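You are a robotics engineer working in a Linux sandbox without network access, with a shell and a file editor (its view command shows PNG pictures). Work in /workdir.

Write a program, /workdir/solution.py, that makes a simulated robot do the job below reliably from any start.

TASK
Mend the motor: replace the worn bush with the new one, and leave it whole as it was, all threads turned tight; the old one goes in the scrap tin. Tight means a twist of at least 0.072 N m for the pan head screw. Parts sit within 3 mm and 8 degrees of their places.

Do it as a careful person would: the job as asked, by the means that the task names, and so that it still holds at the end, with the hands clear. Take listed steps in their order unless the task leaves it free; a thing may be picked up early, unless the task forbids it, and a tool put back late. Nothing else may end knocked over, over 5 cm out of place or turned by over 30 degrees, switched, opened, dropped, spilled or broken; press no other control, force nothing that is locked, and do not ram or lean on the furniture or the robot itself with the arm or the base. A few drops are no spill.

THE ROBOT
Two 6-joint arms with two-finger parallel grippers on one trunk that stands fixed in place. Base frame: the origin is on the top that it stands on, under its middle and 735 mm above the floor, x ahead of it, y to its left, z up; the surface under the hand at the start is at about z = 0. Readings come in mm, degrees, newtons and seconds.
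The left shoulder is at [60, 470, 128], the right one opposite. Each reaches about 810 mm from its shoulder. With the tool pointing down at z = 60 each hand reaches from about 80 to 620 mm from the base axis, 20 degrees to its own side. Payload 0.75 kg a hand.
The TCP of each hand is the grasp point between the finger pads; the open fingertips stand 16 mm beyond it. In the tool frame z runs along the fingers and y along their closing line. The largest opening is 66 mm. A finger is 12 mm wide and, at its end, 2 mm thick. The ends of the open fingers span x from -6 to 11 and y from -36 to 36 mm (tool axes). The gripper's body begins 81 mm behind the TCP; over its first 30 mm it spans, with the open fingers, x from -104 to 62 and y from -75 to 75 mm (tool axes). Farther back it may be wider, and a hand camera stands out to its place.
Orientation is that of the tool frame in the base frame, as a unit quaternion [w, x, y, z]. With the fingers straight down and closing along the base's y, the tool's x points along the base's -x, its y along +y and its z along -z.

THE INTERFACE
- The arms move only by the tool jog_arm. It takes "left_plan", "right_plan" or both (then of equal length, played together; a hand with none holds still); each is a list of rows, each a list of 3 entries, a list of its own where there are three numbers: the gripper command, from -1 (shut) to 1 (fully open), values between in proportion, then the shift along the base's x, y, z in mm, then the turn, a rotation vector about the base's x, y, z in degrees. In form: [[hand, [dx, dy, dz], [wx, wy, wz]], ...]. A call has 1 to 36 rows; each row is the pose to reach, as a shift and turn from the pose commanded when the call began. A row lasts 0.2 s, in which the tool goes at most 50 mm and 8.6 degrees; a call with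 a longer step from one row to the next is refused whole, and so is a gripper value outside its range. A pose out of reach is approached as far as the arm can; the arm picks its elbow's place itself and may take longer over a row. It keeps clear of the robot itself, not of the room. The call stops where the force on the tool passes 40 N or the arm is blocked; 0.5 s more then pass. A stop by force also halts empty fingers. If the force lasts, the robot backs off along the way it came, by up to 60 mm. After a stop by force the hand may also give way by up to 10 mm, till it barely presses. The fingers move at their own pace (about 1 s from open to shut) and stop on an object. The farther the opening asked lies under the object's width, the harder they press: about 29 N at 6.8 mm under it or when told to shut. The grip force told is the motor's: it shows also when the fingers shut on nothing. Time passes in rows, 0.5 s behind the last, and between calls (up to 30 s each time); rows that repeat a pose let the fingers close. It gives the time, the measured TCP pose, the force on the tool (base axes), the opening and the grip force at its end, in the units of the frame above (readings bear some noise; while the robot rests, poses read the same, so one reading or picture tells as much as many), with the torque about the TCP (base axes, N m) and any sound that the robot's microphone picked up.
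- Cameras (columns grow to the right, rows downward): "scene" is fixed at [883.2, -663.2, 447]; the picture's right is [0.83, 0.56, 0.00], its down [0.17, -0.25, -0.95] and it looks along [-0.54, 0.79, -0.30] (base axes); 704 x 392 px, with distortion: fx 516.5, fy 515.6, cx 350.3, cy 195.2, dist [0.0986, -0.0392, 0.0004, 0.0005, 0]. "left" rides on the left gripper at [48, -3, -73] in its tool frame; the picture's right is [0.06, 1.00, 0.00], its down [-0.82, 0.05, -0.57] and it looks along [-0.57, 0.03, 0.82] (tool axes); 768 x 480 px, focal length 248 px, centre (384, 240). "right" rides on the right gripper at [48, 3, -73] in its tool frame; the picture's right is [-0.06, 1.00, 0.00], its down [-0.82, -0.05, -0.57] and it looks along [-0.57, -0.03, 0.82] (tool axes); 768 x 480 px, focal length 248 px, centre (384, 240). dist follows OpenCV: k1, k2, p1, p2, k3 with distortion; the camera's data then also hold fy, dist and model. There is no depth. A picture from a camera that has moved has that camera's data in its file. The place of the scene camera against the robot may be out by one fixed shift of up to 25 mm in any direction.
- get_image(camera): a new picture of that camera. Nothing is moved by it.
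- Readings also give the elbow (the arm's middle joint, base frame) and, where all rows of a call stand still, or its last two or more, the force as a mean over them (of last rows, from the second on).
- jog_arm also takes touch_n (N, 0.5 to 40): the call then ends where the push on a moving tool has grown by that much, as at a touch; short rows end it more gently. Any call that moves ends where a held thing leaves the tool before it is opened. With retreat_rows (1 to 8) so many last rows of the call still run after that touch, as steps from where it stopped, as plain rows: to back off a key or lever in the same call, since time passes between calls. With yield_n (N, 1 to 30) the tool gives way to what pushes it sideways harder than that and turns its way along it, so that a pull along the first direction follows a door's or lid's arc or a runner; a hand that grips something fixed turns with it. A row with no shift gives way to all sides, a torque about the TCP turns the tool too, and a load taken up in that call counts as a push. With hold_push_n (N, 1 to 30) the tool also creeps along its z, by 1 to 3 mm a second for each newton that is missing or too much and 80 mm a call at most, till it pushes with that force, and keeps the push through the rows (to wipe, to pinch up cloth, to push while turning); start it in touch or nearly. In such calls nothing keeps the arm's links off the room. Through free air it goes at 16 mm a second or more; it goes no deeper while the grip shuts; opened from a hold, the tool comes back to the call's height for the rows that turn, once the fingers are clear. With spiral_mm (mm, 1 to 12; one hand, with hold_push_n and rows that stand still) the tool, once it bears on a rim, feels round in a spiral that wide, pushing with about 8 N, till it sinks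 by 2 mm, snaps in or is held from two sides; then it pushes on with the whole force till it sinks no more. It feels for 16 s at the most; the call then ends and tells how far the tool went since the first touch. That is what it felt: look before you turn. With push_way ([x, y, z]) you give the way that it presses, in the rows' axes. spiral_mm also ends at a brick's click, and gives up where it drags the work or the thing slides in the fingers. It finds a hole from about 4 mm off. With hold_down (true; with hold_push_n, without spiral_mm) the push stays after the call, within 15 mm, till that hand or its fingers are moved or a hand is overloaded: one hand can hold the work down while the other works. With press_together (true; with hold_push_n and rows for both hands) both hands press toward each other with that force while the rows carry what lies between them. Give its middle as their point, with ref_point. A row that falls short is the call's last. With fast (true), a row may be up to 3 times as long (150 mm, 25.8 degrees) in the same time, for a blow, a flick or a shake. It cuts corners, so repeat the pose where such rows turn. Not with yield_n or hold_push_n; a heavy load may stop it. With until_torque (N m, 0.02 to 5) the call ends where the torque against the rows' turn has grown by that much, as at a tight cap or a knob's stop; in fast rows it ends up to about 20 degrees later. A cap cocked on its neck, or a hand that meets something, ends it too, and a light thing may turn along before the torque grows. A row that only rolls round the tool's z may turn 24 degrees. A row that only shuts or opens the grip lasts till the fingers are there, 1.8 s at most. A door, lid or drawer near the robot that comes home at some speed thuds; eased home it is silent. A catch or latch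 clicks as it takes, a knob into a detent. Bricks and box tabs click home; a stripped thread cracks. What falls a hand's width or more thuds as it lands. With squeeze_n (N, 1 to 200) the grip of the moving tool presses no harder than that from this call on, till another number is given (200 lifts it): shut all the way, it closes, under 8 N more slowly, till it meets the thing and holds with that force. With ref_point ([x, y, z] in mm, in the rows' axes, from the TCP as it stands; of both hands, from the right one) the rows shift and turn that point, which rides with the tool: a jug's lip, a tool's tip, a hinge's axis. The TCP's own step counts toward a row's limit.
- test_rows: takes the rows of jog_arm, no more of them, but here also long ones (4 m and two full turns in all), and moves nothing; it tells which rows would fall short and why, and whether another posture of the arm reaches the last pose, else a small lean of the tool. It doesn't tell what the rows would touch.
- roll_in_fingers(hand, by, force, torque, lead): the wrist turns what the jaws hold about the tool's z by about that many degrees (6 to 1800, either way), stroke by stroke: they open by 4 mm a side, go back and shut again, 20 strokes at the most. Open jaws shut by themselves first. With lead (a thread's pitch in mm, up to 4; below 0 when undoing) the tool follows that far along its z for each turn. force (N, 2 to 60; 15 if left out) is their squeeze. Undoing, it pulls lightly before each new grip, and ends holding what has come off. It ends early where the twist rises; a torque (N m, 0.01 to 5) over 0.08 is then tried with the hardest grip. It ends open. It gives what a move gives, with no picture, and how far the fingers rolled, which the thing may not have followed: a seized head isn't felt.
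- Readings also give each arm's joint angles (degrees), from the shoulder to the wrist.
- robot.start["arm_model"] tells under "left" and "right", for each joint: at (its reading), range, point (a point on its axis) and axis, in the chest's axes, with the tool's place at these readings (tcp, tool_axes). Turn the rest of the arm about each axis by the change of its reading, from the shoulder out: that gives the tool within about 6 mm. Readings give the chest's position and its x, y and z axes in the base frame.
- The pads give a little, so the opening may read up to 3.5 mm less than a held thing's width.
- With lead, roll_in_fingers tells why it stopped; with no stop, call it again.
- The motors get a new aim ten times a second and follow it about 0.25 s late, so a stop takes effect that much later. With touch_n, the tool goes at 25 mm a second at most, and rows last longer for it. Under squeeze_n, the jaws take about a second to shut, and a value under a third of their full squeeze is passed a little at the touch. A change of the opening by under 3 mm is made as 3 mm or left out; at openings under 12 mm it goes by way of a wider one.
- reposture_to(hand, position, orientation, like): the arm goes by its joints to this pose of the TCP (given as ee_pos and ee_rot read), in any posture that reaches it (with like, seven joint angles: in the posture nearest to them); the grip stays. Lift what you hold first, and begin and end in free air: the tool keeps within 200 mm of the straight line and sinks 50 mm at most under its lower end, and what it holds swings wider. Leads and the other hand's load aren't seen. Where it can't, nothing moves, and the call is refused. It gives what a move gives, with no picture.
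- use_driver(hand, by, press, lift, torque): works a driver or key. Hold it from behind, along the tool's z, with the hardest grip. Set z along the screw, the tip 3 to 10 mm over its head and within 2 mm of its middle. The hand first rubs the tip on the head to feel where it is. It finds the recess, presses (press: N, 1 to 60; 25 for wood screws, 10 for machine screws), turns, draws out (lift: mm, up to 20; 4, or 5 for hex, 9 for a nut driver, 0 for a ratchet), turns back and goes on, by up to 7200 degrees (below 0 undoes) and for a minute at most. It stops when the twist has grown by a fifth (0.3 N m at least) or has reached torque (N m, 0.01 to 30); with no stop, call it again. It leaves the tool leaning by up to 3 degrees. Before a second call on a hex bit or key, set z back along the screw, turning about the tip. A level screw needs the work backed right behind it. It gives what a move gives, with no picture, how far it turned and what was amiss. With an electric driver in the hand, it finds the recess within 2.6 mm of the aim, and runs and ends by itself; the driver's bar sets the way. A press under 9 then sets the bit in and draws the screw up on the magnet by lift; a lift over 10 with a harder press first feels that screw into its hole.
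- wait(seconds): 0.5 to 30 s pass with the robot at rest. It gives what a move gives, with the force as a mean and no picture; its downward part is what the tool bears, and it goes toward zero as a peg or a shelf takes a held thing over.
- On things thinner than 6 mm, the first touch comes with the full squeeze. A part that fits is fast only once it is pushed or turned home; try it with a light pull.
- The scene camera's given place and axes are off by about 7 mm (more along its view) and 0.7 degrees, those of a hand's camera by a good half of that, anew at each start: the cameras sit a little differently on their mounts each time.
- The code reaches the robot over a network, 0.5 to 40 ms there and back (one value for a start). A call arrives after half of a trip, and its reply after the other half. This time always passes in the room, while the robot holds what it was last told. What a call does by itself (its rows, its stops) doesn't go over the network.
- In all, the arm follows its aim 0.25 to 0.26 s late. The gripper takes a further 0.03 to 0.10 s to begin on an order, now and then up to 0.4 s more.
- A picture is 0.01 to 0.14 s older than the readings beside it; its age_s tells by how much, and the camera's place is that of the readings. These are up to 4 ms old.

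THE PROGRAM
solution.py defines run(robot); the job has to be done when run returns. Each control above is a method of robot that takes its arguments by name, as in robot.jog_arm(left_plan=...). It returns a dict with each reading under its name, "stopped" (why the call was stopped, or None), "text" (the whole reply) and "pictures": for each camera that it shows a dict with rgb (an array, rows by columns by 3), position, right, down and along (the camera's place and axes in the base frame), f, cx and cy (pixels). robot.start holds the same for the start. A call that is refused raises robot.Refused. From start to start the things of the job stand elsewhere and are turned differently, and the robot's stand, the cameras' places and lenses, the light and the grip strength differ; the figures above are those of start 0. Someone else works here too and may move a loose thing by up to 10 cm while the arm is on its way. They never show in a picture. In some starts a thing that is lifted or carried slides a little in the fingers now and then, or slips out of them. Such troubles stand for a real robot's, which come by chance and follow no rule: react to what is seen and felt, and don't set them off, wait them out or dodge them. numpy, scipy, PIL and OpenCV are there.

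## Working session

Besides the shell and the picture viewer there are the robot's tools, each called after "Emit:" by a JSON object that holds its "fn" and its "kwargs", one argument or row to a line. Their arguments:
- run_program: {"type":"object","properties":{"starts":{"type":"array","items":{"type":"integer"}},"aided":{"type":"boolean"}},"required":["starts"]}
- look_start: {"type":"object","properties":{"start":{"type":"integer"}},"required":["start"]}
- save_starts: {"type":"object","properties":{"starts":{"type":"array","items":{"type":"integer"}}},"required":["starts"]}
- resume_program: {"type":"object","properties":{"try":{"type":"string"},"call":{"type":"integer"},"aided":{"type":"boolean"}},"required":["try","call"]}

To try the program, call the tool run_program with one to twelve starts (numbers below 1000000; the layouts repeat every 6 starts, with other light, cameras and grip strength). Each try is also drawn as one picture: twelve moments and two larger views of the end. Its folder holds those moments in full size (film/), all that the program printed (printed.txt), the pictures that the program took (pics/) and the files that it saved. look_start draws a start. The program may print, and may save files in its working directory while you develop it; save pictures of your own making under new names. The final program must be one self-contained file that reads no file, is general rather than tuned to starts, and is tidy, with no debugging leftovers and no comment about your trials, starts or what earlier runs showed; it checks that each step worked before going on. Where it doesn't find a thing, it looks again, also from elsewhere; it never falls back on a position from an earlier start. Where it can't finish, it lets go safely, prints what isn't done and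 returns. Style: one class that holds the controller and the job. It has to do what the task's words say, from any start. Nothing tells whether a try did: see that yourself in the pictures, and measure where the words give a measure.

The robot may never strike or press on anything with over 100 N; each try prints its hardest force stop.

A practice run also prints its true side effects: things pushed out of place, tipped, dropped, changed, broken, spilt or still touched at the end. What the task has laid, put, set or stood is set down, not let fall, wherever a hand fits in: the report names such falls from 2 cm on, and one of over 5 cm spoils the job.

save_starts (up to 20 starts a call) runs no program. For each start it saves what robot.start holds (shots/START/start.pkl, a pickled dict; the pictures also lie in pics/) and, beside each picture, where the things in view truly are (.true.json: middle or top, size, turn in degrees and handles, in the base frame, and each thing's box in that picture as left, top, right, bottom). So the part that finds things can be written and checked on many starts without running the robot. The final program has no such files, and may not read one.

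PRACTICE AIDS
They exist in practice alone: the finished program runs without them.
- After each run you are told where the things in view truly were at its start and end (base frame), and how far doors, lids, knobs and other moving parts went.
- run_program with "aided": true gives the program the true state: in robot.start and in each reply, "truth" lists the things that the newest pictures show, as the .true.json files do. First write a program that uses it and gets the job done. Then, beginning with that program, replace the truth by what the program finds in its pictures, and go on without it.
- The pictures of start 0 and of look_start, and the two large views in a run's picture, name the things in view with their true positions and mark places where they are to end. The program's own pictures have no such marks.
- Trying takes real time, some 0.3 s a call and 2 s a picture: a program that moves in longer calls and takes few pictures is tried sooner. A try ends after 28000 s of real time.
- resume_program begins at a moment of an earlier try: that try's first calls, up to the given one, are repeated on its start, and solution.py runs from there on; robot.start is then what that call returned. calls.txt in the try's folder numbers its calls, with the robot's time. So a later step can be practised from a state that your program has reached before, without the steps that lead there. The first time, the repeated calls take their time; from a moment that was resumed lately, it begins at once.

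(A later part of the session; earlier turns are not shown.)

View /tmp/a.png

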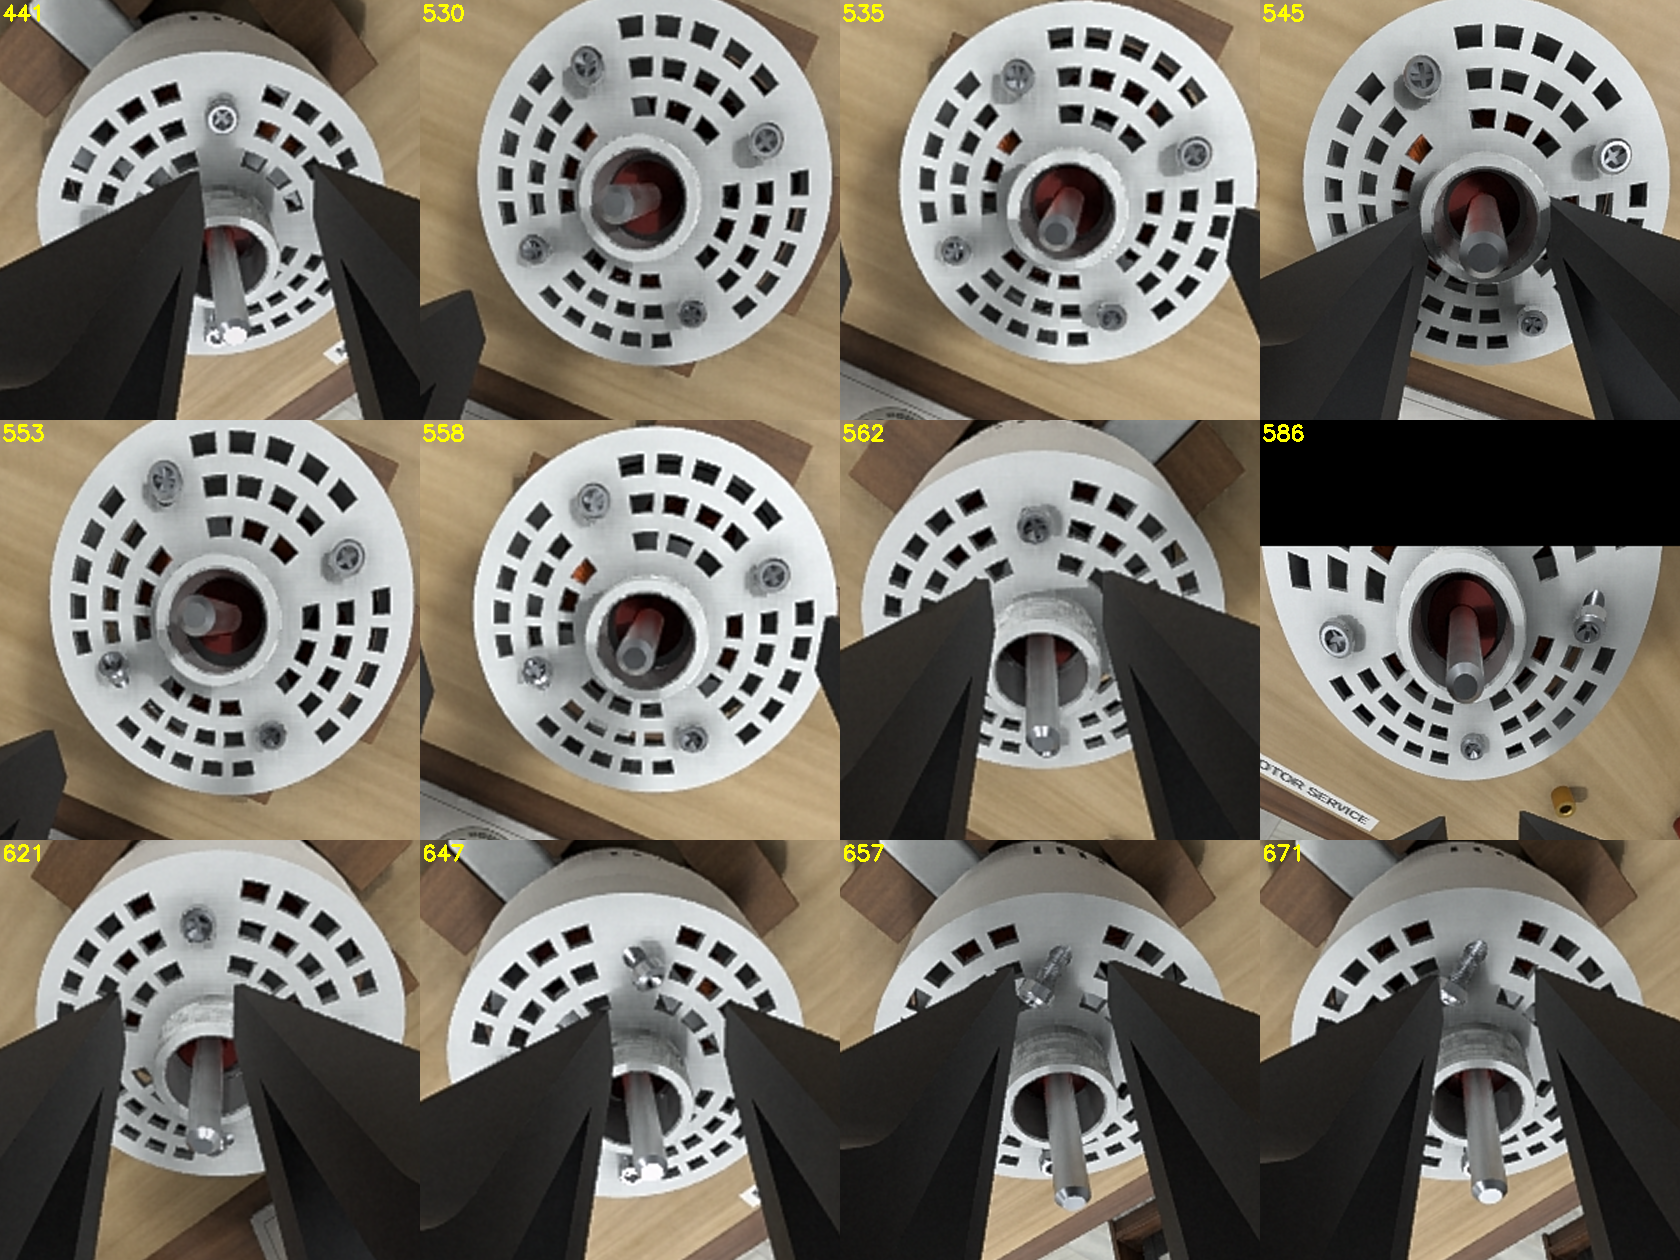

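```bash
cd /workdir; sed -n 1440,1482p dev/core.py; grep -n "screws_may_hold" dev/core.py; grep -h "cap lift" runs/06[4-7]*/log.txt | cut -c1-120 | sort -t'[' -k4 | awk '{$1="";$2="";print}' | head -70; grep -c "" runs/073_start233/calls.txt; sed -n '505,527p' runs/073_start233/calls.txt | tr '\n' ';'
```

```text
        """The middle and axes of the cap's top, or None if it isn't on the motor. Also gives the angles of the
        screws that stand in their posts: their heads show about as plainly as when they had just been undone."""
        self.set_gap(hand, FULL_GAP)
        outlines = []
        for short in (25, 0, 12, 50):
            place = self.on_shaft(SHAFT_Z + 20) + polar(short, bearing(self.shoulder[hand] - self.motor[:3]))
            self.go_over(hand, place, CAP_LEAN, CAP_ROLL)
            view = self.look(hand)
            found = self.sight_cap(view)
            if found:
                outlines.append(self.head_outlines(view))
            if len(outlines) == 2:
                self.plain_head = self.plain_head or np.mean(outlines)
                self.log("standing", *(np.array(outlines) / self.plain_head), self.plain_head)
                return *found[:2], np.compress(np.mean(outlines, 0) > 0.72 * self.plain_head, SCREW_ANGLES)
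        return None

    def lift_cap(self, hand):
        """Lifts the cap off the motor, its loose screws hanging in it. Gives how it is held, or None if it is not there.
        If the motor's weight hangs on, puts it back. Screws that have dropped back into their posts may catch
        the thread, so any further lift begins with undoing them."""
        for _ in range(5):
            found = self.sight_cap_from_above(hand)
            if found and self.screws_may_hold:
                for angle in found[2]:
                    with suppress(Unfinished):
                        self.spin_screw(hand, angle, -1, 450, THREAD_LENGTH - 1)
                found = self.sight_cap_from_above(hand)
            if found is None:
                return None
            cap = self.grip_cap(hand, found[0], self.cap_yaw(hand, self.motor[:3], found[1]))
            self.screws_may_hold = cap is not None
            if cap:
                top, axes = self.pose(hand, cap.top)
                self.glide(hand, top + 16 * UP, axes, cap.top, step=3, free=False)
                self.log("cap lift", self.pose(hand, cap.top)[0] - top, self.reading[hand + "_ft_force"])
                if self.pose(hand, cap.top)[0][2] < top[2] + 9 or self.reading[hand + "_ft_force"][2] < -7:
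                    self.glide(hand, top - UP, axes, cap.top, step=3, free=False)
                    self.let_go(hand)
                elif self.draw_off(hand, cap.top, about_z(self.motor[3]) @ cap.axes.T, CAP_CLEAR_Z - 6):
                    return cap
        raise Unfinished("the cap does not come off")

271:        self.plain_head, self.screws_may_hold = None, False
1463:            if found and self.screws_may_hold:
1471:            self.screws_may_hold = cap is not None
  cap lift [ 1.06 1.43 18.96] [-0.1, -0.1, -2.9]
  cap lift [-0.66 -1.76 12.99] [-0.1, -0.1, -4.1]
  cap lift [-0.39 0.11 14.57] [-0.1, -0.7, -2.7]
  cap lift [-0.21 1.49 18.03] [-0.1, 0.1, -3.6]
  cap lift [-2. -1.18 14.27] [-0.2, 0.0, -2.8]
  cap lift [ 0.42 0.05 17.67] [-0.2, 0.6, -3.8]
  cap lift [-2.31 -1.66 14.98] [-0.2, 1.0, -2.5]
  cap lift [-1.05 -1.03 14.06] [-0.2, 1.0, -3.1]
  cap lift [ 0.15 0.82 21.43] [-0.2, 1.0, -3.3]
  cap lift [ 0.58 0.47 19.62] [-0.3, -0.9, -2.9]
  cap lift [ 0.9 1.71 19.26] [-0.3, 0.0, -2.8]
  cap lift [ 0.82 -0.13 16.14] [-0.3, 0.1, -2.7]
  cap lift [-2.07 -1.01 15.37] [-0.5, 0.1, -2.2]
  cap lift [-1.13 -1.99 15.65] [-0.5, 0.1, -2.9]
  cap lift [-0.21 -0.66 22.32] [-0.5, 0.3, -2.6]
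  cap lift [-0.13 0.62 14.89] [-0.5, 0.5, -1.4]
  cap lift [-0.22 -0.62 18.26] [-0.6, 0.2, -2.4]
  cap lift [-0.31 0.35 20.18] [-0.6, 0.4, -2.4]
  cap lift [-0.46 0.31 18.41] [-0.7, 0.2, -2.6]
  cap lift [-0.38 -0.95 14.47] [-0.8, -0.1, -3.6]
  cap lift [-1.67 -0.77 15.53] [-0.9, -0.1, -2.4]
  cap lift [ 1.53 2.17 18.8 ] [-0.9, 0.7, -2.8]
  cap lift [-4.63 -2.42 7.51] [-1.0, -0.7, -10.6]
  cap lift [ 1.36 0.4 19.16] [-1.0, 0.2, -2.9]
  cap lift [ 0.8 0.83 18.49] [-1.0, 0.4, -2.3]
  cap lift [-2.75 -2.07 10.19] [-1.3, -1.5, -11.2]
  cap lift [ 0.93 0.58 17.82] [-1.4, -1.6, -2.8]
  cap lift [-5.39 -2.68 7.46] [-3.0, -4.8, -14.1]
  cap lift [-0.72 -0.62 19.88] [0.0, -0.2, -3.0]
  cap lift [ 0.97 1.38 18.88] [0.0, -0.3, -2.4]
  cap lift [-0.26 0.1 20.88] [0.0, -0.4, -2.8]
  cap lift [-0.87 -1.22 15.2 ] [0.0, 0.9, -3.0]
  cap lift [ 0.02 -0.3 17.38] [0.0, 1.8, -2.0]
  cap lift [ 0.25 1.38 18.09] [0.1, -0.5, -2.5]
  cap lift [ 0.39 0.33 18.1 ] [0.1, 0.0, -2.9]
  cap lift [ 0.47 2.06 20.99] [0.1, 0.0, -3.0]
  cap lift [ 0.73 0.57 16.5 ] [0.1, 0.1, -2.7]
  cap lift [-0.4 0.81 15.4 ] [0.1, 0.7, -2.4]
  cap lift [-0.83 0.03 18.93] [0.1, 1.0, -2.5]
  cap lift [ 1.52 2.58 21.19] [0.1, 1.4, -2.4]
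  cap lift [-0.25 0.12 22.07] [0.2, 0.4, -2.2]
  cap lift [-1.26 0.04 15.17] [0.2, 0.4, -2.8]
  cap lift [-0.45 -0.39 15.71] [0.2, 0.4, -3.3]
  cap lift [ 0.33 -0.62 16.37] [0.2, 0.7, -3.3]
  cap lift [-0.33 -0.2 15.08] [0.2, 0.9, -2.7]
  cap lift [-0.89 -0.28 14.84] [0.3, -0.1, -2.7]
  cap lift [ 0.51 0.58 18.39] [0.3, -0.2, -3.2]
  cap lift [-0.33 -0.91 16.63] [0.3, 0.1, -2.3]
  cap lift [-1.03 0.04 17.1 ] [0.3, 0.1, -3.5]
  cap lift [ 0.13 0.3 16.95] [0.3, 0.2, -3.2]
  cap lift [-1.11 0.16 15.19] [0.3, 0.2, -3.3]
  cap lift [ 0.25 1.03 17.19] [0.3, 0.7, -2.0]
  cap lift [-1.56 -0.31 14.15] [0.4, -0.1, -2.3]
  cap lift [-2.02 -0.63 13.99] [0.4, -0.3, -2.1]
  cap lift [ 0.02 0.04 18.09] [0.4, -0.6, -3.4]
  cap lift [ 0.52 0.85 15.76] [0.4, 0.1, -2.7]
  cap lift [-1.07 -0.31 14.89] [0.4, 0.2, -2.0]
  cap lift [-0.65 -0.38 16.93] [0.4, 0.3, -2.3]
  cap lift [ 0.05 0.52 16.52] [0.4, 0.3, -3.0]
  cap lift [-0.37 0.26 14.85] [0.4, 0.3, -3.7]
  cap lift [ 3.22 1.2 19.99] [0.4, 0.5, -4.0]
  cap lift [-1.51 -1.17 15.17] [0.4, 1.0, -2.8]
  cap lift [-0.27 0.19 20.09] [0.4, 1.2, -3.5]
  cap lift [-0.67 0.6 17.54] [0.5, -0.2, -3.1]
  cap lift [-0.62 -0.73 18.35] [0.5, 0.5, -3.6]
  cap lift [-0.69 -0.19 16.61] [0.5, 0.9, -3.0]
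  cap lift [ 0.66 0.13 19.36] [0.6, -0.1, -2.7]
  cap lift [ 1.09 1.31 19.82] [0.6, -0.2, -1.9]
  cap lift [ 0.07 0.1 15.34] [0.6, -0.4, -2.5]
  cap lift [-0.07 0.02 18.23] [0.6, 0.3, -3.2]
2031
505 1009.9 s jog_arm;506 1010.9 s jog_arm;507 1012.0 s jog_arm;508 1014.5 s jog_arm;509 1016.3 s jog_arm;510 1020.5 s jog_arm;511 1022.2 s jog_arm;512 1025.6 s jog_arm;513 1027.4 s jog_arm;514 1030.5 s jog_arm;515 1032.3 s jog_arm;516 1035.6 s jog_arm;517 1037.4 s jog_arm;518 1041.0 s jog_arm;519 1042.7 s jog_arm;520 1043.6 s jog_arm;521 1044.5 s jog_arm;522 1045.3 s jog_arm;523 1046.0 s jog_arm;524 1047.5 s jog_arm;525 1048.7 s jog_arm;526 1049.7 s wait;527 1049.7 s get_image;
```

```bash
cd /workdir && cmp solution.py dev/final_v14.py && echo same && wc -l solution.py && python3 -m py_compile solution.py && grep -n -i -E "open\(|pickle|imwrite|\.save\(|truth|debug|start [0-9]|trial" solution.py | head -20; sed -n 1,60p solution.py
```

```text
same
1799 solution.py
"""Replaces the worn bush of a motor that stands on the board, with its shaft up.

Both arms are first calibrated on their fingertips and on the vents of the motor's cap. The right hand then undoes
the four screws with its fingers, lifts the cap with the screws hanging in it, and lays out the oil slinger, the
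retainer, the felt ring and the worn bush. The left hand takes the worn bush to the scrap tin and brings the new one.
The right hand puts the parts back in their order, lowers the cap while the left hand's camera watches the screws
enter their posts, and turns them tight. Lengths are in mm and angles in degrees, in the base frame.
"""
from collections import namedtuple
from contextlib import suppress

import cv2
import numpy as np
from scipy.ndimage import grey_closing, map_coordinates
from scipy.optimize import least_squares
from scipy.spatial.transform import Rotation

HANDS = ("left", "right")
JOINTS = [0, 1, 3, 4, 5, 6]
UP = np.array([0.0, 0.0, 1.0])
DOWN = np.diag([-1.0, 1.0, -1.0])
FULL_GAP = 66.0
FULL_SQUEEZE = 6.8
TIP = np.array([0.0, 0.0, 16.0])
PAD = np.array([3.0, 0.0, 16.0])
CORNER = np.array([8.5, 0.0, 16.0])
WRIST_TO_TCP = 199.7
MAX_REACH = 596.0
CAMERA_AT = {"left": np.array([47.6, -2.8, -72.6]), "right": np.array([47.8, 2.8, -72.5])}
CAMERA_TURN = {"left": (-28.05, -26.47, 83.61), "right": (-26.9, -28.52, 90.19)}
TIP_CORNERS_X = (8.5, -1.9)
TAP_SCATTER = np.array([0.03, 0.05, 0.1, 0.09, 0.14, 0.1])
SOFTNESS = np.array([0.0, 0.016, 0.012, 0.04, 0.04, 0.0])

BOARD_Z = 12.0
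LOW_Z = 75.0
SAFE_Z = 195.0
POST_Z = 111.6
CAP_Z = 115.0
SHAFT_Z = 162.0
CAP_HEIGHT = 41.0
CAP_RADIUS = 52.0
CRADLE = (33.0, 72.0)
CLEAR_Z = SHAFT_Z + 14
CAP_CLEAR_Z = SHAFT_Z + CAP_HEIGHT + 10
CAP_LEAN = 17.0
CAP_ROLL = -156.0
RING_LEAN = 18.0
SCREW_ANGLES = (225, 45, 315, 135)
SCREW_CIRCLE = 36.0
SCREW_LENGTH = 14.0
THREAD_LENGTH = 5.0
PITCH = 0.8
STROKE_LOSS = 10.0
THREAD_TURN = THREAD_LENGTH / PITCH * 360
# A torque stop goes by what exceeds the wrist's friction: at FIRM the true twist has already passed TIGHT.
# The strokes that follow aim for TIGHT as told by the stop itself, which is close to what the fingers can hold.
FIRM = 0.05
TIGHT = 0.072
TIN_SIZE = (90.0, 110.0)
```

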